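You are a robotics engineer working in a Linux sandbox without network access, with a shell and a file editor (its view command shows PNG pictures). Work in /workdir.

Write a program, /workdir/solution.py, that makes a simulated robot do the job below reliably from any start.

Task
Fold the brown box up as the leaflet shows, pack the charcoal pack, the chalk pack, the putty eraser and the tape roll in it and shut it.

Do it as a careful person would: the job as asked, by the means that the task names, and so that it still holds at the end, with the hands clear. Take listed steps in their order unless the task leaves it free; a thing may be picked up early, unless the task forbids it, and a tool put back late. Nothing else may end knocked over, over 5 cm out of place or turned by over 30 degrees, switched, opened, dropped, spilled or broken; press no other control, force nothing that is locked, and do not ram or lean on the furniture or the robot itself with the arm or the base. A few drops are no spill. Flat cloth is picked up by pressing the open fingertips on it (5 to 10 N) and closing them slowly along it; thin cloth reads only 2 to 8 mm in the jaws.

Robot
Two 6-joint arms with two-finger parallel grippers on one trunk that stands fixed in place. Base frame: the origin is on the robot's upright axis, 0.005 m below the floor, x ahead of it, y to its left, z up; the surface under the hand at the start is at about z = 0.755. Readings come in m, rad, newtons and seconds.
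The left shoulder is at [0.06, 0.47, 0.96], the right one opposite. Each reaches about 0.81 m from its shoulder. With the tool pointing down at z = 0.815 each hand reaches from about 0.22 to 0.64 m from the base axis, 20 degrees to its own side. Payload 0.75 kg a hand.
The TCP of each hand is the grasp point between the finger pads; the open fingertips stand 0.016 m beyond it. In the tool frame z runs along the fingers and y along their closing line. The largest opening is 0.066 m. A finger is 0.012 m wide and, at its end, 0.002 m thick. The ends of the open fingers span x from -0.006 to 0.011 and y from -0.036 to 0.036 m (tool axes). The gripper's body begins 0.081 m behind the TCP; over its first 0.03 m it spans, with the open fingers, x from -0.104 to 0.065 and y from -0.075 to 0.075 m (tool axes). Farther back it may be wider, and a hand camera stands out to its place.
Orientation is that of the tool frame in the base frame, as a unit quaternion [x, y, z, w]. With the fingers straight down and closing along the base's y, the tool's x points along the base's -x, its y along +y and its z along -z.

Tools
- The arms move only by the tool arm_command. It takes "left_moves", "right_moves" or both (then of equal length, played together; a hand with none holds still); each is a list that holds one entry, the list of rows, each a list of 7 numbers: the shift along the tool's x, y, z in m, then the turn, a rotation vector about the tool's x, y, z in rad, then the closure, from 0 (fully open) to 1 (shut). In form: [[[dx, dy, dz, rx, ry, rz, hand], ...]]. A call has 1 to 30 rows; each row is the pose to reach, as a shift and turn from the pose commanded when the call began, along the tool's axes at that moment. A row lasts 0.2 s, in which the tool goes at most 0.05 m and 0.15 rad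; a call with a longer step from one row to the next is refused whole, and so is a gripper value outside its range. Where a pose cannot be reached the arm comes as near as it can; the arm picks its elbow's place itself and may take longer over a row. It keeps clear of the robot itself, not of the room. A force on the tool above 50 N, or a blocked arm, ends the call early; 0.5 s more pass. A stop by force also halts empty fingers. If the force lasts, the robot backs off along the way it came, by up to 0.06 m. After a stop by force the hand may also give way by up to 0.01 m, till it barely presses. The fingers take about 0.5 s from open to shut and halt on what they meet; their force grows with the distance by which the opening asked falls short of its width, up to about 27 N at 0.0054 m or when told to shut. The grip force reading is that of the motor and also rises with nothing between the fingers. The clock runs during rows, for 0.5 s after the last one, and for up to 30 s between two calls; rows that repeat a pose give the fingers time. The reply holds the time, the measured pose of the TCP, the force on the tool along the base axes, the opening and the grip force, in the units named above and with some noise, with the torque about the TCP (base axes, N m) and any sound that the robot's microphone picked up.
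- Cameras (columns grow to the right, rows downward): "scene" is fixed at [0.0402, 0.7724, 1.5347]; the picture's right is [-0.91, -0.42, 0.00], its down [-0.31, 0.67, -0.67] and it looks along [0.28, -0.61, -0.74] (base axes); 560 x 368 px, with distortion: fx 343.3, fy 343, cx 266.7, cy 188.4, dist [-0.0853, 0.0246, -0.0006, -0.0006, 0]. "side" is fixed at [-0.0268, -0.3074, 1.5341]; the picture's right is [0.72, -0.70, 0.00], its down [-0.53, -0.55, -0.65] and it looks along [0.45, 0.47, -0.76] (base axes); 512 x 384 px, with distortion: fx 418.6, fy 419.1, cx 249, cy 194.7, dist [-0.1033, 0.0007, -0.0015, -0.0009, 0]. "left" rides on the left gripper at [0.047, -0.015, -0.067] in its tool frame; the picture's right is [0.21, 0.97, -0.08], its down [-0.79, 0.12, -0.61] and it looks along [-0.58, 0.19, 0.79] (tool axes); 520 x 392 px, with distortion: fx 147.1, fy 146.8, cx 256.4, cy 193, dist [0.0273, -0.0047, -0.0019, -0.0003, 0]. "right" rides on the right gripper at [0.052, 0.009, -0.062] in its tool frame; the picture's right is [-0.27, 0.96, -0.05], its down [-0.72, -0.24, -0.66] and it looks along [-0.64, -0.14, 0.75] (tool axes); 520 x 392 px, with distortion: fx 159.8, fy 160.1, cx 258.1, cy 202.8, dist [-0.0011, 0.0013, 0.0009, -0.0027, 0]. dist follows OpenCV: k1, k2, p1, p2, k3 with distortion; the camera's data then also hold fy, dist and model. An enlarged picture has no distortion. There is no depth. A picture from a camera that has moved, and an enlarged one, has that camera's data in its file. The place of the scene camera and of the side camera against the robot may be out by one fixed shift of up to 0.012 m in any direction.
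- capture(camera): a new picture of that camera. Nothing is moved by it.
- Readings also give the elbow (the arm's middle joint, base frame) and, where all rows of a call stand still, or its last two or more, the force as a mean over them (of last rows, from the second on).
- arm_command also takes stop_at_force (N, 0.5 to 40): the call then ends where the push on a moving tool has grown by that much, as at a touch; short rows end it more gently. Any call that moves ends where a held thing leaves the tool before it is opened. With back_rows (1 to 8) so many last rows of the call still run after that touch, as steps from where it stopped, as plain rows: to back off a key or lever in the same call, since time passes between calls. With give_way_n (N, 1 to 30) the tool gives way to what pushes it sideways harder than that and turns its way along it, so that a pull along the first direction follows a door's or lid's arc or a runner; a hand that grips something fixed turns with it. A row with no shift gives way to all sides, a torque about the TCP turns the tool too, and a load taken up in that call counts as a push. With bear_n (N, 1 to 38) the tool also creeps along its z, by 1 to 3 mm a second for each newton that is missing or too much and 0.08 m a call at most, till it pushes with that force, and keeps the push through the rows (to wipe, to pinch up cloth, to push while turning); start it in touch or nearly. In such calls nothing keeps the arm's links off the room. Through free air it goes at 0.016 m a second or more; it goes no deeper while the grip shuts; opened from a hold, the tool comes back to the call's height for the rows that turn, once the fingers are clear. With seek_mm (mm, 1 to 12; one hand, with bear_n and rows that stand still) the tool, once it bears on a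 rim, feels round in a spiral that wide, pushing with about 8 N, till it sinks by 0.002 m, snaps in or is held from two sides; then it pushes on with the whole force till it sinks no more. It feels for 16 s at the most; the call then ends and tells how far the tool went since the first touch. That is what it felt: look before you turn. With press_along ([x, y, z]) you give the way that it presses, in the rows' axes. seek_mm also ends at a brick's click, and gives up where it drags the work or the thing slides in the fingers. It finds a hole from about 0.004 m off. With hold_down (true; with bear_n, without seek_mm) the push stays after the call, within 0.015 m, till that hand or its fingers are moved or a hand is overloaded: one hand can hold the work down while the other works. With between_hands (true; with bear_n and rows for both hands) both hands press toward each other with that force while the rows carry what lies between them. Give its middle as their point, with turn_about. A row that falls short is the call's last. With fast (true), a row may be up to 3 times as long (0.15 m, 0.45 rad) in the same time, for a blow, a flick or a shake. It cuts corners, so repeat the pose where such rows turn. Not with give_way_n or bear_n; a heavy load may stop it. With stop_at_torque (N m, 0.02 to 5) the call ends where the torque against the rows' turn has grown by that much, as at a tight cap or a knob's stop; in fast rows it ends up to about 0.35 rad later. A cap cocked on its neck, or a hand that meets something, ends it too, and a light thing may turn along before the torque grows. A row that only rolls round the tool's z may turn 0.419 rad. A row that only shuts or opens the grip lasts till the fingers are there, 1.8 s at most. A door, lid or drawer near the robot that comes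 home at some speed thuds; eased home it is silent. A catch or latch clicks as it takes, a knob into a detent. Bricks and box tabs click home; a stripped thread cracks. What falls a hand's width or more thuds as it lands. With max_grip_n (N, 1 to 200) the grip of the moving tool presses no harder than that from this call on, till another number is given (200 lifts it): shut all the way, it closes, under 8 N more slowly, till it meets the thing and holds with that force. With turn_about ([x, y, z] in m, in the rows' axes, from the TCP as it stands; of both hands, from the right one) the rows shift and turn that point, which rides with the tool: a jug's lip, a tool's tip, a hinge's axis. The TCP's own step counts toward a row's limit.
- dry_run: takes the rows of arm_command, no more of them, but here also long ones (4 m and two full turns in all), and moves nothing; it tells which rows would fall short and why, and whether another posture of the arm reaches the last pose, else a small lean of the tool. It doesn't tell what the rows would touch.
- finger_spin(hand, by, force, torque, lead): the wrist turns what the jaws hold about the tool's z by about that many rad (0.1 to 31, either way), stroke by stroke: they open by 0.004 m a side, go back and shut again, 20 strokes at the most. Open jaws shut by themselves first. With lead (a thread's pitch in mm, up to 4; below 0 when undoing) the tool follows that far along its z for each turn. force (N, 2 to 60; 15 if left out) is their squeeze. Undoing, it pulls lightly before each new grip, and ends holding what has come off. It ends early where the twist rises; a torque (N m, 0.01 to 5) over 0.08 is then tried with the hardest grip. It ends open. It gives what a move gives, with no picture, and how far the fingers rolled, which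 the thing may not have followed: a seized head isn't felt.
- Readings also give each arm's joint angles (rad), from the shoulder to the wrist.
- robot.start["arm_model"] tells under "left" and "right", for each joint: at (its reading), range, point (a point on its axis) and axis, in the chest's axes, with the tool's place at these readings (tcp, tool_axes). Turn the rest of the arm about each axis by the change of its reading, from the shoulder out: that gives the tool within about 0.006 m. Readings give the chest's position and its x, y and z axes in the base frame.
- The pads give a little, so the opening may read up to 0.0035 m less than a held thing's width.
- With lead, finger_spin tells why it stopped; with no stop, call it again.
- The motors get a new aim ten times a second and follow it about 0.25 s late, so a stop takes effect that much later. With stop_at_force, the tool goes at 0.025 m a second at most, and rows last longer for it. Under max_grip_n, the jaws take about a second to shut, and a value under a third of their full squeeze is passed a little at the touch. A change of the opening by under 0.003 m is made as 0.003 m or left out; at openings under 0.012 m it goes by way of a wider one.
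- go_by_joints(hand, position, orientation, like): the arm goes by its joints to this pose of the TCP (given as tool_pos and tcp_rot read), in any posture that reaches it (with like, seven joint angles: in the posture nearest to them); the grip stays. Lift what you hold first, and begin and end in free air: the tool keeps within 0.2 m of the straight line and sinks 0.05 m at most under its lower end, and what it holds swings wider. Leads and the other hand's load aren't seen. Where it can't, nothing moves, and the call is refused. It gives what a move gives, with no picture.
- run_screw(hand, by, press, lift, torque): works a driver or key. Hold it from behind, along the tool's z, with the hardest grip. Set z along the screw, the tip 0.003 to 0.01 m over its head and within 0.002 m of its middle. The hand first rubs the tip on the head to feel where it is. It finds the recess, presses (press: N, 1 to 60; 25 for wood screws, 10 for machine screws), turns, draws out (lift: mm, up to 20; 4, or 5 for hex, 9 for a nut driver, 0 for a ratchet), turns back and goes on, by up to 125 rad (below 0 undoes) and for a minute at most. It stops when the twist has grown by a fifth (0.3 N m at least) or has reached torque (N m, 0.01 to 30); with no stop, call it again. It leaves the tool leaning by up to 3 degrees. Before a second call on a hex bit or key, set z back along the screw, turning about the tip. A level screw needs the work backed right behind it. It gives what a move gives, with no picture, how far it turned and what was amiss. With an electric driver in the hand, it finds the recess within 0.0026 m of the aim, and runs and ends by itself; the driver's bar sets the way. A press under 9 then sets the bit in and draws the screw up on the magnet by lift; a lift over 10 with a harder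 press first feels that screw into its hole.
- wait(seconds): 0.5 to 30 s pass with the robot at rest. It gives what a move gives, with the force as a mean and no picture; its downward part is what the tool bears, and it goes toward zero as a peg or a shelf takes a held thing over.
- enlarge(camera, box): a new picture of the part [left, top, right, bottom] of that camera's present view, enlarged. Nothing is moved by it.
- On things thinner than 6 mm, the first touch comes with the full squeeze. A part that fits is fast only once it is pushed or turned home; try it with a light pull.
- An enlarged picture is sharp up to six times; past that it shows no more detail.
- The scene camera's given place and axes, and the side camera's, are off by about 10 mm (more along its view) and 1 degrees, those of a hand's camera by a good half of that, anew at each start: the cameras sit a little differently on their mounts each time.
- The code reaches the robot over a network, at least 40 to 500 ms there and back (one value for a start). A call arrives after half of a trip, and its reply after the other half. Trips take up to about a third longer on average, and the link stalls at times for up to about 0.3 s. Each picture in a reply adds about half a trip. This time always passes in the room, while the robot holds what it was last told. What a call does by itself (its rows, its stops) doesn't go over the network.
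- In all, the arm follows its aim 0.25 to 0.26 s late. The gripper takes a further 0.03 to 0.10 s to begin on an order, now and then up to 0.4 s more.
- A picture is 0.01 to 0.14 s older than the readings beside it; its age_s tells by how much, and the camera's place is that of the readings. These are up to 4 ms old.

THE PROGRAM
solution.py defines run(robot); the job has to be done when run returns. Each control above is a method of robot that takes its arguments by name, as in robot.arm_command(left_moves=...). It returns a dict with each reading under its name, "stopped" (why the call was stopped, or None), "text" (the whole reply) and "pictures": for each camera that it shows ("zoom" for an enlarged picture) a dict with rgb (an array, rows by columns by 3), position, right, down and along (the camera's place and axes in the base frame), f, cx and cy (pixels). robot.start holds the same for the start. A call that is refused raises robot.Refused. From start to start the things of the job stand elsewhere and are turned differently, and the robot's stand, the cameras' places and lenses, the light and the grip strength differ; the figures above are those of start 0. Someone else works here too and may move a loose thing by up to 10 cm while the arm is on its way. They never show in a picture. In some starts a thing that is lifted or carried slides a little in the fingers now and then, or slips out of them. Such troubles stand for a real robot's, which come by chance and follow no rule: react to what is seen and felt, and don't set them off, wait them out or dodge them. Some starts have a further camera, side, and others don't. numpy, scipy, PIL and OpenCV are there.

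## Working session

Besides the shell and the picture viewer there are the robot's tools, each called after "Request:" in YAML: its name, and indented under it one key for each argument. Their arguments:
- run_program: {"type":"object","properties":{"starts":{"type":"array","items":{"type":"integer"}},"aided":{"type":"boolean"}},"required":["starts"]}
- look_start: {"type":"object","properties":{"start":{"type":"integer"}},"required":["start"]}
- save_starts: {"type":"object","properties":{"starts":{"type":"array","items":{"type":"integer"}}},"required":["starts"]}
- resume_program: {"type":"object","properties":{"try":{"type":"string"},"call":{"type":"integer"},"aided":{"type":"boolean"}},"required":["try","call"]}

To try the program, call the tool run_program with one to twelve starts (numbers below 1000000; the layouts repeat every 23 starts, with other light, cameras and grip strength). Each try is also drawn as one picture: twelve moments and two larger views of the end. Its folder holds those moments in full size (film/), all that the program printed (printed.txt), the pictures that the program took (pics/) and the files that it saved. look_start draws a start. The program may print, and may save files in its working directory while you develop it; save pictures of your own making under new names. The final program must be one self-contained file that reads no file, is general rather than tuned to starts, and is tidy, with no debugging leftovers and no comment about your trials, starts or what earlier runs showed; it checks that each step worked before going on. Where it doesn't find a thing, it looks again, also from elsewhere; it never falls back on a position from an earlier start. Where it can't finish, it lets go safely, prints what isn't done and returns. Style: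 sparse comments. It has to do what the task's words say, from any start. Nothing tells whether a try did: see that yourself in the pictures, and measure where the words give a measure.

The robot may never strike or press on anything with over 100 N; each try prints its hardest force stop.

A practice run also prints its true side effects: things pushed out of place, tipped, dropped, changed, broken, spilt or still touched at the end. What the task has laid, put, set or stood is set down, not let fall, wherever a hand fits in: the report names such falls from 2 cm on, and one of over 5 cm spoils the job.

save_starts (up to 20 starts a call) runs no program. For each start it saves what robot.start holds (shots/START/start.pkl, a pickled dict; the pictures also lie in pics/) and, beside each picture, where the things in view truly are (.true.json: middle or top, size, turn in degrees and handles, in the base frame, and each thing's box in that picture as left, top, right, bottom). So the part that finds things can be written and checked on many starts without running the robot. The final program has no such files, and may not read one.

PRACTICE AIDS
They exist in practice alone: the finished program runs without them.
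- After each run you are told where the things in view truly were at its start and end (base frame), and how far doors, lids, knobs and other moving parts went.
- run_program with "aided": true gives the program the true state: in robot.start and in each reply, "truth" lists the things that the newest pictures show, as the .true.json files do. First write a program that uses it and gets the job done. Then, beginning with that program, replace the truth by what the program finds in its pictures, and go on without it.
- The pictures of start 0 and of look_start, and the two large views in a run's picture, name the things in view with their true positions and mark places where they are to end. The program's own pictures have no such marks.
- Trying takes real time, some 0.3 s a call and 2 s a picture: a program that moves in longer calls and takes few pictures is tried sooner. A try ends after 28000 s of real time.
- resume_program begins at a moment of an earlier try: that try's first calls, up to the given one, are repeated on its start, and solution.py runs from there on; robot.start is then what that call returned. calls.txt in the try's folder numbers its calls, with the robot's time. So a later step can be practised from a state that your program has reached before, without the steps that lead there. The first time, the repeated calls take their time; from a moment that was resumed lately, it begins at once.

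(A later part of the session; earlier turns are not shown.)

```bash
cd /workdir && cat src/see.py src/things.py src/plan.py
```

```text
TOUCH_SPREAD = 0.5 * MM


def pick(edges, which):
    return Edges(*(a[which] for a in edges))


def shifted(T, x):
    return pose(rot(x[3:]) @ T[:3, :3], T[:3, 3] + x[:3])


class View(Camera):
    def __init__(self, picture, mount, arm=None, blockers=()):
        super().__init__(picture)
        self.given, self.mount, self.arm, self.blockers = self.T, mount, arm, blockers
        self.q = arm.q.copy() if arm else None
        self.slack = np.zeros(6)
        self.place()

    def place(self):
        self.T = (self.arm.correction(self.q) if self.arm else pose()) @ self.given @ small(self.mount) @ small(self.slack)
        return self.T

    def sees(self, points):
        eye = self.T[:3, 3]
        ways, free = units(points - eye), self.inside(self.project(points))
        for *centre, radius in self.blockers:
            offset = centre - eye
            if offset @ self.T[:3, 2] > radius:
                free &= ways @ offset < math.sqrt(offset @ offset - radius ** 2)
        return free

    def responses(self, edges, reach):
        """Strength of a card edge at each pixel step along the normals, and whether the colours there suit one."""
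        spots = edges.px[:, None] + np.arange(-reach - 5, reach + 6)[None, :, None] * edges.normal[:, None]
        log = sample(self.log, spots)
        red, blue, warmth = log[..., 0], np.exp(log[..., 2]), log[..., 0] - log[..., 2]
        rise = (blue[:, 6:-4] - blue[:, 4:-6]) / np.maximum(blue[:, 7:-3], blue[:, 3:-7])
        cools = np.maximum(warmth[:, :-10], warmth[:, 3:-7]) - warmth[:, 7:-3] > 0.1
        lit = red > math.log(85)
        backed = edges.backed[:, None]
        strength = np.where(backed, np.abs(red[:, 6:-4] - red[:, 4:-6]), rise)
        return strength, lit[:, :-10] & self.inside(spots[:, 5:-5], 4) & (strength > 0.06) & np.where(backed, lit[:, 10:], cools)

    def match(self, edges, reach):
        if len(edges.px) == 0:
            return edges
        g, ok = self.responses(edges, reach)
        ok[:, [0, -1]] = False
        ok[:, 1:-1] &= (g[:, 1:-1] >= g[:, :-2]) & (g[:, 1:-1] > g[:, 2:])
        score = ok * np.minimum(g, 0.15) * np.exp(-0.5 * (np.arange(-reach, reach + 1) / reach) ** 2)
        i = np.flatnonzero(ok.any(1))
        j = score[i].argmax(1)
        a, b, c = g[i, j - 1], g[i, j], g[i, j + 1]
        shift = j - reach + 0.5 * (a - c) / np.minimum(a - 2 * b + c, -1e-6)
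        return pick(edges, i)._replace(px=edges.px[i] + shift[:, None] * edges.normal[i])


def search(view, box, span, turn, step):
    """Tries shifts and turns of the box for the strongest card-to-table contrast along its outline."""
    _, _, P, across, _, backed = box.rims(view.T[:3, 3], slice(None, None, 6))
    centre = box.T[:3, 3]
    P, across = P[~backed] - centre, across[~backed] * max(0.7 * step, 3 * MM)
    xs, ys = (np.arange(-round(s / step), round(s / step) + 1) * step for s in span)
    shifts = np.stack(np.meshgrid(xs, ys, [0.0]), -1).reshape(-1, 1, 3)
    warmth, best = view.log[..., 0] - view.log[..., 2], (-1.0, box)
    for yaw in np.arange(-round(turn / step / 4), round(turn / step / 4) + 1) * step * 4:
        px = view.project(np.vstack([P - across, P + across]) @ rot(EZ * yaw).T + centre + shifts)
        inner, outer = np.split(np.where(view.inside(px), sample(warmth, px), np.nan), 2, 1)
        score = np.nan_to_num(np.clip((inner - outer) / 0.15, -1, 1)).mean(1)
        if score.max() > best[0]:
            best = score.max(), Box(shifted(box.T, np.r_[shifts[score.argmax(), 0], 0, 0, yaw]), box.angles)
    return best


def adjust(views, matches, shape, unknowns, reach, touches=(), rounds=3):
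    """Gauss-Newton on matched edge points. unknowns: (array, spread) pairs on which shape() and the views' places depend."""
    sigma = np.concatenate([s for _, s in unknowns])
    starts = np.cumsum([0] + [len(s) for _, s in unknowns])

    def twists(place, arrays):
        base, out = np.linalg.inv(place()), np.zeros(place().shape[:-2] + (6, len(sigma)))
        for (x, _), first in zip(unknowns, starts):
            for k in range(len(x) if any(x is a for a in arrays) else 0):
                x[k] += 1e-6
                D = place() @ base / 1e-6
                x[k] -= 1e-6
                out[..., first + k] = np.concatenate([D[..., :3, 3], D[..., [2, 0, 1], [1, 2, 0]]], -1)
        place()
        return out

    owned = [[v.slack, v.mount] + ([v.arm.offsets] if v.arm else []) for v in views]
    shaping = [x for x, _ in unknowns if not any(x is a for own in owned for a in own)]
    for _ in range(rounds):
        H = np.diag(sigma ** -2.0)
        b = np.concatenate([x for x, _ in unknowns]) / sigma ** 2
        frames, moves = shape().frames(), twists(lambda: shape().frames(), shaping)
        for view, own, m in zip(views, owned, matches):
            if len(m.px) < 8:
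                continue
            P = placed(frames[m.part], m.local)
            px = view.project(P)
            r = np.sum((px - m.px) * m.normal, 1)
            g = np.stack([np.sum((view.project(P + 1e-6 * e) - px) * m.normal, 1) for e in np.eye(3)], 1) / 1e-6
            J = np.einsum('ni,nik->nk', np.c_[g, np.cross(P, g)], (moves - twists(view.place, own))[m.part])
            w = np.where(m.backed, 0.25, 1) / (1 + (4 * r / reach) ** 2) / max(4, min(reach, 10) ** 2 / 2)
            H += J.T @ (J * w[:, None])
            b += J.T @ (w * r)
        for arm, q, read in touches:
            P = apply(arm.correction(q), read)
            J = np.r_[EZ, np.cross(P, EZ)] @ (twists(lambda: arm.correction(q), [arm.offsets]) - moves[0]) / TOUCH_SPREAD
            H += np.outer(J, J)
            b += J * (P[2] - frames[0, 2, 3] - HALF_CARD) / TOUCH_SPREAD
        for (x, _), step in zip(unknowns, np.split(np.linalg.solve(H, b), starts[1:-1])):
            x -= step
        for view in views:
            view.place()


def outline(view, box):
    edges = box.contour(view)
    return pick(edges, ~edges.backed)


def lone_match(view, box):
    """Finds the flat blank's outline in one picture whose place is only roughly known."""
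    _, seen = search(view, box, (0.08, 0.08), 10 * DEG, 8 * MM)
    move = np.zeros(6)

    def shape():
        return Box(shifted(seen.T, move))

    for reach in (14, 9, 6, 4):
        match = view.match(outline(view, shape()), reach)
        adjust([view], [match], shape, [(move, np.array([.015, .015, .015, .05, .05, .05]))], reach)
    match = view.match(outline(view, shape()), 2)
    return pick(match, slice(None if len(match.px) > 60 else 0))


def calibrate(views, box, touches=()):
    """Fits joint offsets, camera mounts and the blank's pose to all pictures and touches of the flat blank."""
    move = np.zeros(6)

    def shape():
        return Box(shifted(box.T, move))

    unknowns = [(move, np.array([.04, .04, .012, 1e-6, 1e-6, .1]))]
    for v in views:
        if v.arm:
            unknowns += [(v.slack, np.repeat([0.6 * MM, 0.004], 3)), (v.mount, np.repeat([4 * MM, 0.007], 3)),
                         (v.arm.offsets, np.array([.01, .01, .012, .03, .03, .04]))]
        else:
            unknowns += [(v.mount, np.array([.008, .008, .014, .014, .014, .014]))]
    unknowns = list({id(x): (x, s) for x, s in unknowns}.values())
    if not touches:
        matches = [lone_match(v, box) for v in views]
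        for reach in (200, 30, 8):
            adjust(views, matches, shape, unknowns, reach)
    for reach in (6, 4, 3):
        adjust(views, [v.match(outline(v, shape()), reach) for v in views], shape, unknowns, reach, touches)
    return shape()


def carried_by(name):
    def above(n):
        return n is not None and (n == name or above(PANELS[n][0]))
    return np.array([above(n) for n in NAMES])


CARRIED = {name: carried_by(name) for name in NAMES}


def support(views, box, chosen):
    """How well the pictures bear out the chosen edge points: about +1 for each that is found, less for the others."""
    total = 0.0
    for view in views:
        edges = box.contour(view, chosen)
        if len(edges.px):
            g, ok = view.responses(edges, 1)
            total += np.sum(((np.minimum(g, 0.2) * ok).max(1) / 0.2 - 0.15) * np.where(edges.backed, 0.5, 1))
    return total


def scan(views, box, name, spread):
    chosen = np.flatnonzero(CARRIED[name][EDGE_PANEL])
    chosen = chosen[::1 + len(chosen) // 120]
    steps = np.arange(-3 * spread, 3 * spread + 1, 0.8 if name in ('back', 'lid') else 2.5)
    options = [(box.bent({name: box.angles[name] + d}), (d / spread) ** 2) for d in steps if -8 < box.angles[name] + d < 175]
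    return max(options, key=lambda o: support(views, o[0], chosen) - o[1])[0]


def refine(views, box, creases, reaches, drift=(8 * MM, 0.05), trusted=slice(None)):
    """Fits the box's place on the table and the named creases (name: spread in degrees) to the pictures."""
    move, bend = np.zeros(3), np.zeros(len(creases))

    def shape():
        return Box(shifted(box.T, np.r_[move[:2], 0, 0, 0, move[2]]), box.angles | {k: box.angles[k] + d / DEG for k, d in zip(creases, bend)})

    unknowns = [(move, np.array(drift)[[0, 0, 1]]), (bend, np.array(list(creases.values())) * DEG)]
    unknowns += [(v.slack, np.repeat([0.6 * MM, 0.004] if v.arm else [0.4 * MM, 0.0005], 3)) for v in views]
    for reach in reaches:
        edges = [shape().contour(v, trusted) for v in views]
        adjust(views, [v.match(pick(e, ~e.backed | (reach < 5)), reach) for v, e in zip(views, edges)], shape, unknowns, reach)
    return shape()


def agreement(views, box, chosen=slice(None)):
    """The share of the outline in sight that the pictures show where the box is thought to be."""
    found = expected = 0
    for view in views:
        edges = box.contour(view, chosen)
        edges = pick(edges, ~edges.backed & view.sees(placed(box.frames()[edges.part], edges.local)))
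        found, expected = found + len(view.match(edges, 2).px), expected + len(edges.px)
    return found / max(expected, 30)


def track(views, box, creases):
    trusted = ~np.any([CARRIED[k] for k in creases] + [np.zeros(len(NAMES))], 0)[EDGE_PANEL]
    guesses = [box] + [search(v, box, (0.024, 0.024), 8 * DEG, 6 * MM)[1] for v in views[:1]]
    found = max((refine(views, g, {}, (12, 7, 4), trusted=trusted) for g in guesses), key=lambda b: agreement(views, b, trusted))
    if agreement(views, found, trusted) < 0.5:
        guesses = [search(v, box, (0.12, 0.12), 40 * DEG, 10 * MM)[1] for v in views]
        found = max([found] + [refine(views, g, {}, (12, 7, 4), trusted=trusted) for g in guesses], key=lambda b: agreement(views, b, trusted))
    for name, spread in creases.items():
        found = scan(views, found, name, spread)
    return refine(views, found, creases, (6, 4, 3), (3 * MM, 0.02))


class Thing:
    def __init__(self, T, size, round=False):
        self.T, self.size, self.round = T, np.array(size, float), round

    def distance(self, points):
        local = np.abs(apply(inv(self.T), points))
        if self.round:
            local = np.c_[np.hypot(local[:, 0], local[:, 1]), 0 * local[:, 1], local[:, 2]]
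        return np.linalg.norm(np.maximum(local - self.size / 2, 0), axis=1)

    def corners(self):
        return np.array(list(product((-0.5, 0, 0.5), (-0.5, 0.5), (-0.5,)))) * self.size


def grid(low, high, step, z):
    return np.stack(np.meshgrid(np.arange(low[0], high[0], step), np.arange(low[1], high[1], step), [z]), -1)[:, :, 0]


def colours(view, points):
    """Log colours at the points, relative to the table's white, and which of the points are in sight."""
    log, seen = sample(view.log, view.project(points)), view.sees(points)
    if seen.sum() < 50:
        return log, seen & False
    low, high = np.percentile(log[seen].min(1), (80, 97))
    white = np.median(log[seen & (log.min(2) >= low) & (log.min(2) <= high)], 0)
    return log - white, seen


def vote(views, points, measure):
    total, weight = np.zeros((2,) + points.shape[:2])
    for view in views:
        log, seen = colours(view, points)
        total += seen * measure(*np.moveaxis(log, 2, 0))
        weight += seen
    return (total / np.maximum(weight, 1)).astype(np.float32)


def find_board(views, box):
    centre = box.T[:3, 3]
    points = grid((0.15, centre[1] - 0.56), (0.76, centre[1] - 0.1), 3 * MM, centre[2] + 6 * MM)
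    green = vote(views, points, lambda r, g, b: (g - r > 0.13) & (g - b > 0) & (g < -0.3)) > 0.45
    green = ndimage.binary_opening(green, iterations=2)
    labels, count = ndimage.label(ndimage.binary_dilation(green, iterations=10))
    if count == 0:
        return None
    green &= labels == 1 + np.argmax(ndimage.sum(green, labels, range(1, count + 1)))
    middle, size, angle = cv2.minAreaRect(points[green][:, :2].astype(np.float32))
    return Thing(pose(rot(EZ * angle * DEG), [*middle, centre[2] + 2.5 * MM]), np.r_[np.add(size, 3 * MM), 8 * MM])


def find_table_edge(views, box):
    """The table's near edge as x = a + b * y."""
    centre, step = box.T[:3, 3], 4 * MM
    best = (0.0, (centre[0] - 0.12, 0.0))
    for slope in np.arange(-0.3, 0.301, 0.02):
        points = grid((0.14, centre[1] - 0.3), (centre[0] - 0.09, centre[1] + 0.36), step, centre[2] - HALF_CARD)[::3]
        points[..., 0] += slope * (points[..., 1] - centre[1])
        blue = vote(views, points, lambda r, g, b: np.maximum(b - 2 * np.abs(r - b), -0.9))
        rise = np.clip(blue[:, 3:] - blue[:, :-3], -0.1, 0.3).mean(0)
        score = rise * (1 + 0.03 * np.arange(len(rise)))
        if score.max() > best[0]:
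            best = score.max(), (0.14 + (score.argmax() + 1.5) * step - slope * centre[1], slope)
    return best[1]


def hand_spheres():
    """x, y, z, radius in the tool frame, and how far each moves along y with the finger gap."""
    spheres = []
    for depth, r in ((1, 1), (8, 2.5), (17, 4), (28, 6), (42, 8), (58, 11), (76, 15)):
        for x in (r - np.clip(2.3 + 0.384 * depth, 6, 28), np.clip(7.3 + 0.23 * depth, 11, 23) - r):
            spheres += [(x, f * (0.123 * depth + r), 16 - depth, r, f * 500) for f in (-1, 1)]
    spheres += [(x, y, -96, 16, 0) for x in (-16, 16) for y in (-60, -36, -12, 12, 36, 60)]
    spheres += [(-52, 0, -108, 20, 0), (-90, 0, -112, 31, 0), (52, 0, -73, 17, 0)] + [(0, 0, z, 38, 0) for z in (-135, -168, -200)]
    return np.array(spheres) * MM


SPHERES = hand_spheres()
FINGER_ENDS, FINGERS = 12, 28
TRUNK_FRONT, TRUNK_TOP = 0.19, 0.86


def solid_distance(frames, low, high, points):
    local = (points - frames[:, None, :3, 3]) @ frames[:, :3, :3]
    return np.linalg.norm(np.maximum(np.maximum(low[:, None] - local, local - high[:, None]), 0), axis=2).min(0)


def raised(T, height):
    return pose(None, EZ * height * MM) @ T


def backed(T, distance):
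    return T @ pose(None, -EZ * distance * MM)


class Mover:
    """Moves the arms clear of the table, the trunk, the box, the things and each other."""

    def __init__(self, robot):
        self.rig = Rig(robot)
        self.left, self.right = self.rig.left, self.rig.right
        self.box = self.board = None
        self.things = {}
        self.far_limit = 0.63
        self.chance = np.random.default_rng(0)

    def other(self, arm):
        return self.right if arm is self.left else self.left

    @property
    def table(self):
        return self.box.T[2, 3] - HALF_CARD

    @staticmethod
    def shape(arm, q, gap):
        T, _, joints = arm.kin.chain(q)
        hand = apply(T, SPHERES[:, :3] + np.outer(SPHERES[:, 4] * gap, EY))
        forearm = joints[3] + np.outer(np.linspace(0.1, 1, 8), joints[2] - joints[3])
        return np.vstack([hand, forearm, apply(T, arm.load)]), np.r_[SPHERES[:, 3], np.full(8, 0.046), np.zeros(len(arm.load))]

    def clearance_test(self, arm, touching=False, box=None, beside=None):
        """Gives the least distance of a posture from all obstacles. When touching, the fingers may meet box and table."""
        other = self.other(arm)
        there, radii = map(np.concatenate, zip(*[self.shape(other, q, FULL_GAP) for q in beside or [other.aim]]))
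        frames = (box or self.box).frames()
        solids = [*self.things.values(), self.board or Thing(pose(), np.zeros(3))]
        things, sizes = np.array([t.T for t in solids]), np.array([t.size for t in solids]) / 2
        ends, fingers = (FINGER_ENDS, FINGERS) if touching else (0, 0)

        def clearance(q, gap):
            P, r = self.shape(arm, q, gap)
            height = P[:, 2] - self.table
            return min((height - r)[ends:].min() + 0.01 * touching,
                       (np.hypot(np.maximum(P[:, 0] - TRUNK_FRONT, 0), np.maximum(P[:, 2] - TRUNK_TOP, 0)) - r).min(),
                       (self.far_limit + 0.25 * height - P[:, 0] - r).min(),
                       (np.linalg.norm(P[:, None] - there, axis=2) - r[:, None] - radii).min() - 0.012,
                       (solid_distance(frames, PANEL_LOW, PANEL_HIGH, P[fingers:]) - r[fingers:]).min(),
                       (solid_distance(things, -sizes, sizes, P[ends:]) - r[ends:]).min())
        return clearance

    def ease(self, arm, poses, gap, clearance):
        """1 if the arm gets through these poses with room to spare, below 0 if it does not."""
        score, last = 1.0, None
        for T in poses:
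            margin = arm.kin.margin(T)
            if margin < 0.08:
                return -1.0
            q = arm.kin.inverse(T)
            if last is not None and np.abs(q - last).max() > 1.6:
                return -1.0
            score, last = min(score, (margin - 0.08) / 0.25, clearance(q, gap) / 0.012), q
        return score

    def ranked(self, arm, options, poses_of, gap=FULL_GAP, box=None, beside=None, touching=True):
        """options: (cost, option). Yields those whose poses the arm gets through, cheap and easy ones first."""
        clearance = self.clearance_test(arm, touching, box, beside)
        found = []
        for cost, option in sorted(options, key=lambda o: o[0]):
            while found and found[-1][0] >= 1 - cost:
                yield found.pop()[1]
            score = self.ease(arm, poses_of(option), gap, clearance)
            if score > 0:
                found = sorted(found + [(score - cost, option)], key=lambda o: o[0])
        yield from (option for _, option in reversed(found))

    def choose(self, arm, *args, **keys):
        for option in self.ranked(arm, *args, **keys):
            return option
        raise OutOfReach(f'no posture of the {arm.name} arm suits this step')

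    def choose_both(self, arm, options, poses_of, other_options, other_poses_of, meanwhile=slice(None), box=None):
        """An option for each arm such that the other one keeps clear of this one's poses."""
        for option in self.ranked(arm, options, poses_of, 25 * MM, box):
            beside = [arm.solve(T) for T in poses_of(option)[meanwhile]]
            for second in self.ranked(self.other(arm), other_options, other_poses_of, 0, box, beside):
                return option, second
        raise OutOfReach('the hands are in each other\'s way')

    def home(self, arm):
        return hand_pose(arm.kin.shoulder + [0.2, 0.17 * arm.kin.sense, 0.13], EY)

    def travel(self, arm, T, gap=None):
        gap = arm.gap if gap is None else gap
        clearance, wide = self.clearance_test(arm), max(gap, arm.gap)
        q0, q1 = arm.aim, arm.solve(T)
        needed = min(0.02, clearance(q0, wide) - 0.002, clearance(q1, wide) - 0.002)

        def free(a, b):
            n = 2 + int(np.linalg.norm((b - a) * [1, 1, 1, 0.5, 0.5, 0.3]) / 0.03)
            return all(clearance(a + (b - a) * i / n, wide) >= needed for i in range(n, 0, -1))

        def detours(X):
            poses = [raised(X, max(0, self.table + level - X[2, 3]) / MM) for level in (0.08, 0.13, 0.2, 0.3)] + [backed(X, 60), self.home(arm)]
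            poses += [shifted(raised(X, 60), self.chance.normal(0, 1, 6) * np.repeat([0.05, 0.25], 3) * (1 + i / 60)) for i in range(90)]
            return (arm.kin.inverse(X) for X in poses if arm.kin.margin(X) > 0.03)

        if free(q0, q1):
            return self.rig.swing(arm, [q1], gap)
        outward, inward = [q0], [q1]
        for a, b in zip(detours(arm.goal), detours(T)):
            pairs = []
            if free(q0, a):
                pairs, outward = [(a, q) for q in inward[:12]], outward + [a]
            if free(q1, b):
                pairs, inward = pairs + [(q, b) for q in outward[:12]], inward + [b]
            for pair in pairs:
                if free(*pair):
                    return self.rig.swing(arm, [*pair, q1], gap)
        raise OutOfReach(f'the {arm.name} arm finds no free way')

    def park(self, arm):
        if not np.allclose(arm.goal, self.home(arm), atol=1e-3):
            self.travel(arm, self.home(arm), FULL_GAP)

    def approach(self, arm, T, gap, distance=55, short=8):
        self.travel(arm, raised(T, distance), gap)
        self.rig.move(arm, [raised(T, short)])
        self.rig.settle(arm, axes=(1, 1, 0.5))
        self.rig.move(arm, [T], step=3 * MM)

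    def touch(self, arm, T):
        """Feels down for the surface near this pose; gives the arm's readings for the lowest point of the fingertips."""
        self.approach(arm, raised(T, 8), 0, 45, 6)
        free = arm.error()[2]
        for height in np.arange(5.5, -15, -2.5):
            self.rig.move(arm, [raised(T, height)])
            if free - arm.error()[2] > 3.5 * MM:
                break
        corners = apply(arm.read, np.array([(x, y, 16) for x in (-6, 11) for y in (-2, 2)]) * MM)
        found = arm, arm.q, corners[apply(arm.correction(arm.q), corners)[:, 2].argmin()]
        self.rise(arm, 50)
        return found

    def rise(self, arm, height=60):
        self.rig.move(arm, [raised(arm.goal, height)])

    @staticmethod
    def toward_shoulder(arm, point):
        return unit((arm.kin.shoulder - point) * [1, 1, 0])

    def leaning(self, arm, tip, turn=0.0, least=0.0, way=None):
        """Fingertips at tip, the wrist leaning toward the shoulder as little as the reach allows; turn rolls the hand."""
        way = self.toward_shoulder(arm, tip) if way is None else way
        for lean in np.arange(least, 76, 1.5):
            R = hand_pose(tip, np.cross(way, EZ), way * lean * DEG)[:3, :3] @ rot(EZ * turn * DEG)
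            T = pose(R, tip - R @ TIP)
            if np.linalg.norm(T[:3, 3] - R[:, 2] * arm.kin.HAND - arm.kin.shoulder) < 0.586:
                break
        return T
```

```bash
cd /workdir && cat src/watch.py src/job.py
```

```text
WORK_PLACE = np.array([0.45, 0.18, 0.753])
FRONT_STATION = (0.405, 0.235)
LID_STATION = (0.40, 0.11)
PACK_STATION = (0.39, 0.01)
HAND_CAMERA = np.array([50, 0, -65]) * MM


class Stance:
    """Hand poses across a crease: x into the parent panel, z up from it (mm), roll toward the parent (degrees)."""

    def __init__(self, name, along, flip, tilt):
        self.name, self.along, self.flip, self.tilt = name, along, flip, tilt

    def at(self, box, x, z, roll, gap, finger=1):
        R = rot(EY * roll * DEG) @ rot(EX * self.tilt * DEG) @ np.c_[self.flip * EY, self.flip * EX, -EZ]
        tip = TIP + (EY * finger * self.flip * gap / 2 - EX * 8.5 * np.sign(self.tilt * self.flip)) * MM
        return box.crease(self.name, self.along) @ pose(R, np.array([x, 0, z]) * MM - R @ tip)

    def gripping(self, box, radius, angle, lag=3):
        return self.at(box, -radius * math.cos(angle * DEG), radius * math.sin(angle * DEG), angle + lag - 90, 0)


def stances(name, places, tilts=(0, 10, -10, 20, -20, 30, -30)):
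    return [(abs(along - places[0]) / 300 + abs(tilt) / 60, Stance(name, along, flip, tilt)) for along in places for flip in (1, -1) for tilt in tilts]


def endwise(box, name, along, end, radius, angle, flip):
    """Hand pose that holds a panel by one end, the fingers lying along the crease."""
    R = rot(EY * angle * DEG)
    y, z = flip * R[:, 2], -end * EY
    tool = np.c_[np.cross(y, z), y, z]
    return box.crease(name, along) @ pose(tool, -R[:, 0] * radius * MM - tool @ TIP)


class Watcher(Mover):
    """Keeps track of the box and the things."""

    def __init__(self, robot):
        super().__init__(robot)
        self.fixed = {n: View(p, np.zeros(6)) for n, p in robot.start['pictures'].items() if n in ('scene', 'side')}
        self.edge = None

    def at(self, u, v, w=0):
        return apply(self.box.T, np.array([u, v, w]) * MM)

    def way(self, u, v, w=0):
        return self.box.T[:3, :3] @ [u, v, w]

    def blockers(self):
        return np.vstack([self.left.blockers(), self.right.blockers()])

    def snapshot(self, arm):
        return View(self.rig.robot.capture(camera=arm.name)['pictures'][arm.name], arm.mount, arm, self.blockers())

    def overviews(self, centre, radius):
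        views = []
        for name, cam in self.fixed.items():
            size = np.array(cam.rgb.shape[1::-1])
            middle = np.clip(cam.project(centre), 20, size - 20)
            half = radius / np.linalg.norm(centre - cam.T[:3, 3]) * cam.focal * [1, 0.8]
            window = np.r_[np.maximum(middle - half, 0), np.minimum(middle + half, size)].astype(int).tolist()
            views.append(View(self.rig.robot.enlarge(camera=name, box=window)['pictures']['zoom'], cam.mount, None, self.blockers()))
        return views

    def view_from(self, arm, target, bearing, distance=0.22, slant=25):
        """Takes a hand picture of the target from about this bearing (degrees)."""
        def station(option):
            turn, slant, distance = option
            way = rot(EZ * (bearing + turn) * DEG) @ EX
            T = hand_pose(target, np.cross(way, EZ), way * (slant - 10) * DEG)
            eye = target + distance * (math.sin(slant * DEG) * way + math.cos(slant * DEG) * EZ)
            return [pose(T[:3, :3], eye - T[:3, :3] @ HAND_CAMERA)]

        options = [(abs(turn) / 100 + abs(more) / 60 + 6 * far, (turn, slant + more, distance + far))
                   for turn in range(-180, 180, 20) for more in (0, -15, 15, 30) for far in (0, 0.05, 0.1, 0.18)]
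        self.travel(arm, station(self.choose(arm, options, station, touching=False))[0], FULL_GAP)
        return self.snapshot(arm)

    def wake(self):
        for arm in (self.left, self.right):
            self.rig.anchor(arm, pose(np.diag([-1., 1, -1]), arm.read[:3, 3] + 0.01 * EZ))

    def find_blank(self):
        guess = self.box = Box(pose(None, WORK_PLACE))
        self.park(self.right)
        for bearing, shift in ((180, 0), (120, 0.12), (200, -0.12)):
            views = [self.view_from(self.left, WORK_PLACE + (0.06 + shift) * EY, bearing, 0.42, 15)] + self.overviews(WORK_PLACE, 0.55)
            scores, boxes = zip(*[search(v, guess, (0.17, 0.28), 60 * DEG, 14 * MM) for v in views])
            if max(scores) > 0.55:
                self.box = boxes[0 if scores[0] > 0.55 else np.argmax(scores)]
                return views
        raise Trouble('the flat box is not to be seen')

    def survey(self):
        views = self.find_blank()
        for arm, stations in ((self.left, ((0, 150, 100, 25), (-90, 120, 170, 40), (80, 130, -130, 10), (90, -110, 140, 35), (-90, -110, 60, 15),
                                           (-100, 100, -100, 30), (0, -130, 100, -15), (0, 280, -150, 30))),
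                              (self.right, ((-40, -140, -100, 45), (-90, -110, -170, 35), (0, -290, -60, 20), (40, -290, -150, 25), (-60, -290, 150, 10)))):
            views += [self.view_from(arm, self.at(u, v), bearing, 0.22, slant) for u, v, bearing, slant in stations]
            self.park(arm)
        views += [self.snapshot(self.right)] + self.overviews(self.at(0, 0), 0.4)
        self.box = calibrate(views, self.box)
        self.edge = find_table_edge(views, self.box)
        self.board = find_board(views, self.box)
        touches = []
        for arm, spots in ((self.right, ((-75, -150), (30, -150), (-75, -40))), (self.left, ((-75, -120), (75, -120), (75, 120), (-75, 120)))):
            for u, v in spots:
                options = [(abs(turn) / 900, self.leaning(arm, self.at(u, v, 1.5), turn)) for turn in (0, 90, -90)]
                for T in self.ranked(arm, options, lambda T: [T, raised(T, 50)], 0):
                    touches.append(self.touch(arm, T))
                    break
            self.park(arm)
        self.box = calibrate(views, self.box, touches)
        return views

    def look(self, creases, target=None):
        """Measures the box's place and these creases (name: expected angle, and by how much it may differ)."""
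        self.box = self.box.bent({k: angle for k, (angle, _) in creases.items()})
        if target is None:
            target = np.mean([self.box.point(k, *PANELS[k][3].mean(0) / MM) for k in creases or ['base']], 0)
        views = [self.view_from(self.left, target, bearing) for bearing in (215, 125)]
        views += self.overviews(self.at(0, 50, 30), 0.28)
        self.box = track(views, self.box, {k: spread for k, (_, spread) in creases.items()})
        return views

    def station(self, wish):
        """The place nearest to the wished one where the box stands on the table, clear of the board."""
        P = apply(inv(self.box.T), placed(self.box.frames()[EDGE_PANEL], EDGE_POINT))[::4]
        corners = np.array([(-91.5, -96.5, 0), (-91.5, 96.5, 0)]) * MM
        options = [(x, y, yaw) for x in np.arange(-0.01, 0.12, 0.005) for y in np.arange(0, 0.25, 0.005) for yaw in range(-15, 16, 5)]
        for x, y, yaw in sorted(options, key=lambda o: math.hypot(1.5 * o[0], o[1], 0.002 * o[2])):
            T = pose(rot(EZ * yaw * DEG), [wish[0] + x, wish[1] + y, self.box.T[2, 3]])
            near = apply(T, corners)
            if (near[:, 0] - self.edge[0] - self.edge[1] * near[:, 1]).min() > 4 * MM and self.board_distance(apply(T, P)) > 22 * MM:
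                return T
        return self.box.T

    def board_distance(self, points):
        return self.board.distance(points).min() if self.board else 1.0


class Folder(Watcher):
    def __init__(self, robot):
        super().__init__(robot)
        self.keeps = 0.59

    def dwell(self, seconds):
        self.rig.take(self.rig.robot.wait(seconds=seconds))

    def carry(self, goal, lift=0):
        """Slides the box, held in the left hand, to a better place."""
        start, grip = self.box.T, inv(self.box.T) @ raised(self.left.goal, lift)
        P = apply(inv(start), placed(self.box.frames()[EDGE_PANEL], EDGE_POINT))[::4]
        needed, path = min(self.board_distance(apply(start, P)), 15 * MM), []
        for s in np.linspace(0, 1, 7)[1:]:
            T = blend(start, goal, s)
            while self.board_distance(apply(T, P)) < needed:
                T[1, 3] += 3 * MM
            path.append(T @ grip)
        self.rig.move(self.left, path, step=8 * MM)
        self.box = Box(goal, self.box.angles)

    def roll_up(self, name, roll, push, lift=0):
        """Turns the left hand, and with it the clamped panel, about the crease, and lets go."""
        arm, rig, C, T = self.left, self.rig, self.box.crease(name), self.left.goal

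        def turned(angle, height):
            return raised(turn_about(C[:3, 3], C[:3, 1] * angle * DEG) @ T, height)

        rig.move(arm, [turned(a, lift * min(a / 30, 1)) for a in range(5, roll + 1, 5)], step=5 * MM, push=push, rest=12)
        rig.move(arm, [turned(roll - 18, lift / 2)], step=5 * MM, push=push)
        rig.move(arm, [turned(roll - 20, 2)], 52 * MM, rest=1)
        rig.move(arm, [turned(0, 8), turned(0, 75)])

    def pry(self, name):
        """Lifts a flat side by its back ear, gripped edge to edge with one fingertip in the slit beside the back wall."""
        arm, rig, angle = self.left, self.rig, max(self.box.angles[name], 0) * DEG
        edge = -43 * math.cos(angle) + 3.8 * math.sin(angle)
        gap = 40.2 * math.cos(angle) - 2.3 * math.sin(angle)
        options = [(cost + (55 - roll) / 60, (s, roll)) for cost, s in stances(name, [112], (0, 6, -6)) for roll in (55, 45, 35, 25)]
        here, there = self.box, Box(self.station(FRONT_STATION))
        s, roll = self.choose(arm, options, lambda o: [o[0].at(box, 0, z, t, gap) for box, z, t in (
            (here, 60, -8), (here, 2, -8), (there, 2, 0), (there, 2, o[1] / 2), (there, 6, o[1]))])
        self.approach(arm, s.at(self.box, edge - 5, -1.5, -8, gap, -1), gap * MM)
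        rig.move(arm, [s.at(self.box, edge + 8, -1.5, -8, gap, -1)], step=2 * MM, push=-1 * EZ)
        rig.move(arm, [s.at(self.box, edge + 13, -1.5, 0, gap, -1)], step=2 * MM, push=-5 * EZ, rest=1)
        rig.move(arm, [arm.goal], (gap - 9) * MM, push=-7 * EZ, rest=3, max_grip_n=200)
        across = self.box.crease(name)[:3, 0]
        self.box.T[:3, 3] += across * (14 * MM - arm.error()[:3] @ across)
        if abs(arm.opening / MM - gap + 2) > 2.5:
            rig.move(arm, [raised(arm.goal, 60)], 50 * MM)
            return 0
        self.carry(there.T, 1)
        self.roll_up(name, roll, -2 * EZ, 2)
        return roll

    def lever(self, name):
        """Raises a lifted side further: one fingertip pins the crease, the other clamps the cut edge."""
        arm, rig, press = self.left, self.rig, -12 * EZ
        x, _, z = apply(inv(self.box.crease(name)), self.box.point(name, name[1] * 136.5, 0)) / MM
        gap = 7 - x + min(z / 6, 3)
        options = [(cost + (50 - roll) / 40, (s, roll)) for cost, s in stances(name, (0, 35, -35, 70, -70)) for roll in (50, 40, 30)]
        s, roll = self.choose(arm, options, lambda o: [o[0].at(self.box, 2, z, t, gap) for z, t in ((60, 0), (2, 0), (2, o[1] / 2), (12, o[1]))])
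        self.approach(arm, s.at(self.box, 2, 1.5, -1, gap), gap * MM)
        rig.move(arm, [arm.goal], push=press, rest=1)
        rig.move(arm, [s.at(self.box, 1, 1.5, -1, gap - 9)], (gap - 24) * MM, push=press, rest=3, max_grip_n=9)
        self.roll_up(name, roll, press)
        return self.box.angles[name] + roll

    def bend_over(self, name):
        """Takes a half-raised side between the fingers and bends it well past upright, as it springs back."""
        arm, rig = self.left, self.rig
        options = [(cost + abs(lean - 15) / 30, (s, lean)) for cost, s in stances(name, (0, 35, -35, 70, -70))
                   for lean in (5, 10, 15, 20) if self.box.angles[name] + lean > 60]
        found = next(self.ranked(arm, options, lambda o: [o[0].at(self.box, 2, z, -o[1], 42) for z in (70, 12)]
                                 + [o[0].gripping(self.box, 16, a) for a in (100, 134)], 30 * MM), None)
        if found is None:
            return self.lever(name)
        s, lean = found
        self.approach(arm, s.at(self.box, 2, 14, -lean, 42), 42 * MM)
        x = 1.5 - 11 * math.tan((lean + 2) * DEG)
        gaps = np.array([30, 24, 18, 14, 10, 6, 3, 0])
        rig.move(arm, [s.at(self.box, x, 11, -lean, max(g, 3)) for g in gaps], gaps * MM, step=2 * MM, rest=2, max_grip_n=22)
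        rig.move(arm, [s.gripping(self.box, 11.5, 85)], step=5 * MM)
        self.box = self.box.bent({name: 85})
        self.carry(self.station(FRONT_STATION))
        rig.move(arm, [s.gripping(self.box, 11.5, a, 5) for a in (100, 115, 125, 135)], step=5 * MM)
        self.dwell(10)
        rig.move(arm, [s.gripping(self.box, 11.5, a, 0) for a in (120, 100, 86)], step=5 * MM)
        self.let_go(arm, 36)
        return 135

    def raise_side(self, name):
        for _ in range(12):
            reached = self.pry(name) if self.box.angles[name] < 12 else self.bend_over(name)
            self.look({name: (max(self.keeps * reached, self.box.angles[name]), 14)})
            if reached == 135 and self.box.angles[name] > 66:
                return
        raise Trouble('a side does not stay up')

    def raise_sides(self):
        first = -1 if self.at(-114, 112)[0] > 0.315 else 1
        for side in (first, -first):
            self.raise_side(('side', side))

    def ridge_holds(self, places, height=47):
        """The side of the shut fingers lies on the doubled front wall; their tips would slide off it."""
        return [(cost + abs(roll + 58) / 60, s.at(self.box, 22, height - 15 * math.tan((66 + roll) * DEG), roll, 0))
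                for cost, s in stances('front', places, (0, 12, -12, 24, -24)) for roll in (-45, -52, -58, -66)]

    def flat_holds(self, side):
        arm = self.right
        return [(least / 200 + abs(turn) / 900 + abs(swing) / 300, self.leaning(arm, p, turn, least, rot(EZ * swing * DEG) @ self.toward_shoulder(arm, p)))
                for p in [self.at(side * u, -182, 1.5) for u in (70, 35, 0)]
                for least in (0, 15, 30, 45) for turn in (0, 70, -70, 140, -140) for swing in (0, 40, -40)]

    def steady(self, holds, options, poses_of, box=None):
        """Picks one of the options for the left hand, and has the right one hold the box down out of its way."""
        self.park(self.left)
        self.park(self.right)
        option, T = self.choose_both(self.left, options, poses_of, holds, lambda T: [T, raised(T, 50)], box=box)
        self.approach(self.right, T, 0)
        self.rig.move(self.right, [T], push=-10 * EZ, rest=1)
        return option

    def withdraw(self, arm):
        self.rise(arm, 50)
        self.park(arm)

    def turn_ear(self, name):
        arm, rig, side = self.left, self.rig, name[1]
        end = side * (1 if name[0] == 'back ear' else -1)
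        first, most = self.box.angles[name], min(86 / self.keeps, 155)

        def held(angle, flip, lean, lift=0):
            T = endwise(self.box, name, side * (8 + lift), end, 35, angle, flip)
            tip = apply(T, TIP)
            return hand_pose(tip, T[:3, 1], self.toward_shoulder(arm, tip) * lean * DEG)

        sweep = np.linspace(first, most, 16)
        grip = self.steady(self.flat_holds(-side) if name[0] == 'front ear' else self.ridge_holds((-30, -60)),
                           [(lean / 20, (flip, lean)) for flip in (1, -1) for lean in (0, 5, 10)],
                           lambda g: [held(first, *g, 50)] + [held(a, *g) for a in sweep[::3]])
        self.approach(arm, held(first, *grip), 24 * MM, 45, 18)
        rig.move(arm, [arm.goal], 0, rest=4, max_grip_n=15)
        rig.move(arm, [held(a, *grip) for a in sweep])
        self.dwell(10)
        rest = most * self.keeps
        rig.move(arm, [held(a, *grip) for a in np.linspace(most, rest + 3, 7)])
        rig.move(arm, [arm.goal], 22 * MM, rest=2)
        self.rise(arm, 55)
        self.withdraw(self.right)
        self.look({name: (rest, 20)})

    def grasp(self, arm, T):
        self.approach(arm, T, 30 * MM, 65, 38)
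        self.rig.move(arm, [T], 0, rest=4, max_grip_n=22)
        if not 1 * MM < arm.opening < 13 * MM:
            raise Trouble('a wall of the box is not in the fingers')

    def let_go(self, arm, gap=30):
        self.rig.move(arm, [arm.goal], gap * MM, rest=2)
        self.rise(arm)

    def bring_to(self, wish):
        """Takes the box by a raised side and slides it to where the next step is within reach."""
        here, there = self.box, Box(self.station(wish), self.box.angles)
        move = inv(here.T) @ there.T
        if np.linalg.norm(move[:3, 3]) + 0.1 * abs(move[0, 1]) < 25 * MM:
            return
        options = [(cost + side / 5, s) for side in (-1, 1) for cost, s in stances(('side', side), (30, 0, 60, -30, -60))]
        self.park(self.right)
        s = self.choose(self.left, options, lambda s: [s.gripping(box, r, 89, 0) for box in (here, there) for r in (85, 22)], 30 * MM, Box(here.T))
        self.grasp(self.left, s.gripping(here, 22, here.angles[s.name], 0))
        self.carry(there.T)
        self.let_go(self.left)
        self.look({})

    def raise_front(self):
        """The left hand lifts the box by its near side, the right one gets under the front wall and pushes it up."""
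        arm, rig, side = self.right, self.rig, ('side', -1)
        arc = [(-108, 4), (-84, 4), (-77, 17), (-62, 39), (-44, 54), (-24, 63), (-8, 64), (5, 63)]

        def path(option):
            s, rolls = option
            poses = [s.at(self.box, x, z, np.interp(x, (-88, 0), rolls), 0) for x, z in arc]
            return [raised(poses[0], 50)] + poses

        options = [(abs(tilt) / 100 + abs(along + 76) / 200 + abs(a + 45) / 100 + abs(b + 45) / 100, (Stance('front', along, flip, tilt), (a, b)))
                   for along in (-74, -50) for flip in (1, -1) for tilt in (0, 12, -12, 24, -24)
                   for a, b in ((-45, -45), (-35, -45), (-35, -58), (-30, -70))]
        self.park(self.left)
        poses = path(self.choose(arm, options, path, 0))
        s = self.choose(self.left, stances(side, (20, 45, 70)), lambda s: [s.gripping(self.box, r, 85) for r in (80, 22)], 26 * MM,
                        beside=[arm.solve(T) for T in poses])
        self.approach(arm, poses[1], 0)
        self.grasp(self.left, s.gripping(self.box, 22, self.box.angles[side], 0))
        upright = s.gripping(self.box, 22, 88, 3)
        rig.move(self.left, [upright, raised(upright, 28)], step=5 * MM)
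        rig.move(arm, poses[2:3], step=5 * MM)
        rig.move(self.left, [upright], step=5 * MM, push=-3 * EZ)
        rig.move(arm, poses[3:], step=5 * MM, push=self.way(0, 2, 0))
        self.dwell(10)
        rig.move(arm, poses[:4:-1] + [backed(poses[5], 45)], step=5 * MM)
        self.park(arm)
        self.let_go(self.left)
        self.look({'front': (54, 8), 'top': (3, 5), 'inner': (0, 3)})

    def curled(self, angles):
        return self.box.bent(dict(zip(('front', 'top', 'inner'), angles)))

    def crease_inner(self):
        """Bends the inner wall on its own crease; only pushed, it would give at the wall's top instead."""
        arm, rig = self.left, self.rig
        rest = np.array([self.box.angles[k] for k in ('front', 'top', 'inner')])
        front, top = min(rest[0], 30), rest[1] + 11

        def path(option):
            s, most = option
            stages = [rest + [0, 0, max(70 - rest.sum(), 0)], (front + 8, top, 50), (front, top, 75), (front, top, most - front - top)]
            poses = [s.gripping(self.curled(a), 11, a[2], 6 * (a[2] > 45)) for a in stages]
            return [backed(poses[0], 48)] + poses

        options = [(cost + (148 - most) / 20, (s, most)) for cost, s in stances('inner', (0, 15, -15)) for most in (148, 143, 138, 133)]
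        s, most = self.choose(arm, options, path, 10 * MM, box=self.curled((0, 0, 0)))
        poses = path((s, most))
        self.travel(arm, poses[0], 36 * MM)
        rig.settle(arm, 1.5 * MM)
        rig.move(arm, poses[1:2], step=5 * MM)
        rig.move(arm, poses[1:2], 0, rest=5, max_grip_n=22)
        rig.move(arm, poses[2:], step=5 * MM, push=-5 * EZ)
        rig.settle(arm, 2 * MM)
        self.dwell(10)
        inner = self.keeps * (most - front - top)
        rig.move(arm, [s.gripping(self.curled((*rest[:2], inner)), 11, inner, 0)], step=5 * MM)
        rig.move(arm, [arm.goal], 30 * MM, rest=2)
        rig.move(arm, [backed(arm.goal, 50)])
        self.look({'front': (rest[0] - 3, 6), 'top': (rest[1], 4), 'inner': (inner, 10)})

    def lock_front(self):
        arm, rig = self.left, self.rig
        rest = np.array([self.box.angles[k] for k in ('front', 'top', 'inner')])

        def astride(s, angles, radius=36, roll=13, slack=0):
            """The inner fingertip on the inner wall, the outer finger on the front wall's upper edge."""
            box, r = self.curled(angles), roll * DEG
            tip, edge = apply(inv(box.crease('front')), np.array([box.point('inner', 0, -148.5 - radius, -1.5), box.point('front', 0, -142, -1.5)])) / MM
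            dx, dz = tip[0] - edge[0], edge[2] - tip[2]
            gap = dx * math.cos(r) + dz * math.sin(r) - 0.123 * max(0, dz * math.cos(r) - dx * math.sin(r)) + slack
            return s.at(box, tip[0], tip[2], roll, gap), gap * MM

        def follow(*stages, **options):
            poses, gaps = zip(*[astride(s, *stage) for stage in stages])
            rig.move(arm, poses, gaps, step=3 * MM, **options)

        first, last = (rest - [0, 0, 14], 36, -18, 28), (90, 57, 123)
        self.park(arm)
        s, ridge = self.choose_both(arm, stances('front', (20, 40, 60)), lambda s: [raised(astride(s, *first)[0], 30), astride(s, last, 35, 3)[0]],
                                    self.ridge_holds([-70], 52), lambda T: [raised(T, 40), T], slice(1, 2), self.curled(last))
        self.approach(arm, *astride(s, *first), 30)
        follow((rest + [8, 2, 6], 36, -18, 18), (rest + [15, 4, 12], 35, -18, 10), ((73, 11, 77), 34, -18, 2), push=-1.5 * EZ, max_grip_n=18)
        follow(((82, 13, 84), 35, -16), ((90, 15, 93), 36, -8), ((90, 20, 104), 37, 0), push=-4 * EZ)
        for stage in (((90, 25, 112), 37, 8), ((90, 30, 120), 38, 13)):
            for force in (5, 8, 12):
                follow(stage, push=-force * EZ, rest=1)
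                if arm.error()[2] > -3.5 * MM:
                    break
        follow(((90, 45, 122), 36, 13, -2), (last, 35, 13, -8), push=-3 * EZ, rest=3)
        self.box, rig.heard = self.curled(last), ''
        for force in (6, 10, 15, 22):
            rig.move(arm, [astride(s, last, 35, 3)[0]], 2 * MM, step=2 * MM, push=-4 * EZ, rest=3, max_grip_n=force)
            if arm.opening < 10.3 * MM:
                break
        rig.move(arm, [arm.goal], push=-4 * EZ, rest=1, max_grip_n=6)
        self.approach(self.right, raised(ridge, 8), 0, 30, 4)
        for force in range(12, 61, 6):
            rig.move(self.right, [ridge], step=3 * MM, push=force * self.way(0, 0.2, -1), rest=2)
            if 'click' in rig.heard or np.linalg.norm(self.right.force) > 40 or self.right.error()[2] > 15 * MM:
                break
        if 'click' in rig.heard:
            rig.move(arm, [arm.goal], 24 * MM, rest=3)
        rig.move(self.right, [ridge], push=-10 * EZ)
        self.withdraw(self.right)
        rig.move(arm, [s.at(self.box, 40, 20, 0, 60)], 60 * MM, step=3 * MM, rest=2)
        self.rise(arm, 70)
        if 'click' not in rig.heard:
            self.look({'front': (55, 12), 'top': (40, 15), 'inner': (70, 12)})
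            raise Trouble('the tabs of the front wall did not click')
        self.box = self.box.bent({(name, side): 89 for name in ('side', 'front ear') for side in (-1, 1)})
        self.look({'front': (89.5, 1), 'top': (88, 2), 'inner': (91, 2)})

    def raise_back(self):
        """Tips the box over its back crease by the front wall, so that the table bends the back wall up."""
        arm, rig = self.left, self.rig

        def tipped(s, box, angle):
            C = box.crease('back')
            return raised(turn_about(C[:3, 3], -C[:3, 1] * angle * DEG) @ s.gripping(box, 16, 90, min(angle / 3, 6)) @ pose(None, s.flip * 3.5 * MM * EY), 3)

        here = self.box
        options = [(cost + abs(y - LID_STATION[1]) * 8 + (88 - most) / 30, (s, there, most)) for y in LID_STATION[1] + np.array([0, 0.04, 0.08, 0.13])
                   for there in [Box(self.station((LID_STATION[0], y)), here.angles)] for cost, s in stances('front', [0], (0, 10, -10)) for most in (88, 78, 68)]
        s, there, most = self.choose(arm, options, lambda o: [raised(tipped(o[0], here, 0), 60)] + [tipped(o[0], o[1], a) for a in np.linspace(0, o[2], 5)],
                                     20 * MM, Box(here.T))
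        self.grasp(arm, raised(tipped(s, here, 0), -3))
        self.carry(there.T)
        rig.move(arm, [tipped(s, there, a) for a in np.linspace(0, most, 12)], max_grip_n=200)
        self.dwell(10)
        rig.move(arm, [tipped(s, there, a) for a in np.linspace(most, 0, 12)])
        rig.move(arm, [raised(arm.goal, -4)], step=2 * MM, push=-2 * EZ)
        self.let_go(arm)
        self.look({'back': (self.keeps * most - 17, 8), 'lid': (0, 3)}, self.at(0, 60, 30))

    def pinch(self, T, gap=30, short=32):
        """Slides the left hand's fingers over a panel's edge and shuts them."""
        arm, rig = self.left, self.rig
        self.travel(arm, backed(T, short), gap * MM)
        rig.settle(arm, 1.5 * MM)
        rig.move(arm, [T], step=4 * MM)
        rig.settle(arm, 1.5 * MM)
        rig.move(arm, [T], 0, rest=5, max_grip_n=22)
        if not 1 * MM < arm.opening < 8 * MM:
            raise Trouble('a panel of the box is not in the fingers')

    def unpinch(self):
        self.rig.move(self.left, [self.left.goal], 26 * MM, rest=2)
        self.rig.move(self.left, [backed(self.left.goal, 35)])

    def start_wing(self, name):
        """Takes a flat wing by its end while the lid stands in the air, and turns it up."""
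        def path(option):
            s, lead = option
            poses = [s.gripping(self.box, 22, self.box.angles[name], lead)] + [s.gripping(self.box, 22, a, 6) for a in (45, 70, 90, 105)]
            return [backed(poses[0], 36)] + poses

        options = [(abs(tilt - 75) / 100 + lead / 50, (Stance(name, 60, flip, tilt * name[1]), lead))
                   for flip in (1, -1) for tilt in (85, 75, 65, 55) for lead in (0, 12, 24)]
        poses = path(self.steady(self.ridge_holds((-30, -60)), options, path))
        self.pinch(poses[1], 30, 36)
        self.rig.move(self.left, poses[2:], step=5 * MM)
        self.dwell(5)
        self.rig.move(self.left, [poses[3]], step=5 * MM)
        self.unpinch()
        self.withdraw(self.right)
        self.look({'back': (self.box.angles['back'], 4), name: (self.keeps * 107, 12)})

    def fold_flat(self, name, most, places):
        """Lays the lid on the table and bends a wing or the flap far over, as it springs back."""
        arm, rig, flat = self.left, self.rig, self.box.bent({'back': 0, 'lid': 0})

        def path(option):
            s, lead, last = option
            first = s.gripping(self.box, 24, self.box.angles[name], lead)
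            return ([backed(first, 32), first, s.gripping(self.box, 24, 80)] + [s.gripping(flat, 24, a, 6) for a in (95, 112, last - 6)]
                    + [s.gripping(flat, 24, a, last - a) for a in np.linspace(last - 6, most, 4)[1:]])

        options = [(cost + abs(lead - 10) / 60 + (136 - last) / 20, (s, lead, last))
                   for cost, s in stances(name, places, (0, 10, -10, 20, -20)) for lead in (0, 10, 20, 30) for last in (136, 130)]
        option = self.choose(arm, options, path, 10 * MM, flat.bent({name: 0}))
        poses = path(option)
        self.pinch(poses[1])
        rig.move(arm, poses[2:6], step=5 * MM, push=-2 * EZ)
        rig.move(arm, poses[6:], step=3 * MM, push=-12 * EZ, rest=1, max_grip_n=12)
        self.dwell(10)
        rest = self.keeps * most
        rig.move(arm, [poses[5], poses[4], option[0].gripping(self.box.bent({'back': self.box.angles['back'] - 1}), 24, rest + 2, 0)], step=5 * MM)
        self.unpinch()
        self.look({'back': (self.box.angles['back'], 4), name: (rest, 8)})

    def fold_flap(self):
        """The flap is bent only a little past square: its spring is what will hold the lid shut."""
        def path(option):
            s, lead = option
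            poses = [s.gripping(self.box, 22, self.box.angles['flap'], lead)] + [s.gripping(self.box, 22, a, 6) for a in (56, 80, 98)]
            return [backed(poses[0], 32)] + poses

        options = [(cost + abs(lead - 10) / 60, (s, lead)) for cost, s in stances('flap', (0, 30, -30)) for lead in (0, 10, 20, 30)]
        poses = path(self.choose(self.left, options, path, 10 * MM))
        self.pinch(poses[1])
        self.rig.move(self.left, poses[2:], step=5 * MM)
        self.dwell(5)
        self.rig.move(self.left, poses[3:1:-1], step=5 * MM)
        self.unpinch()
        self.look({'back': (self.box.angles['back'], 4), 'flap': (self.keeps * 100, 10)})
```

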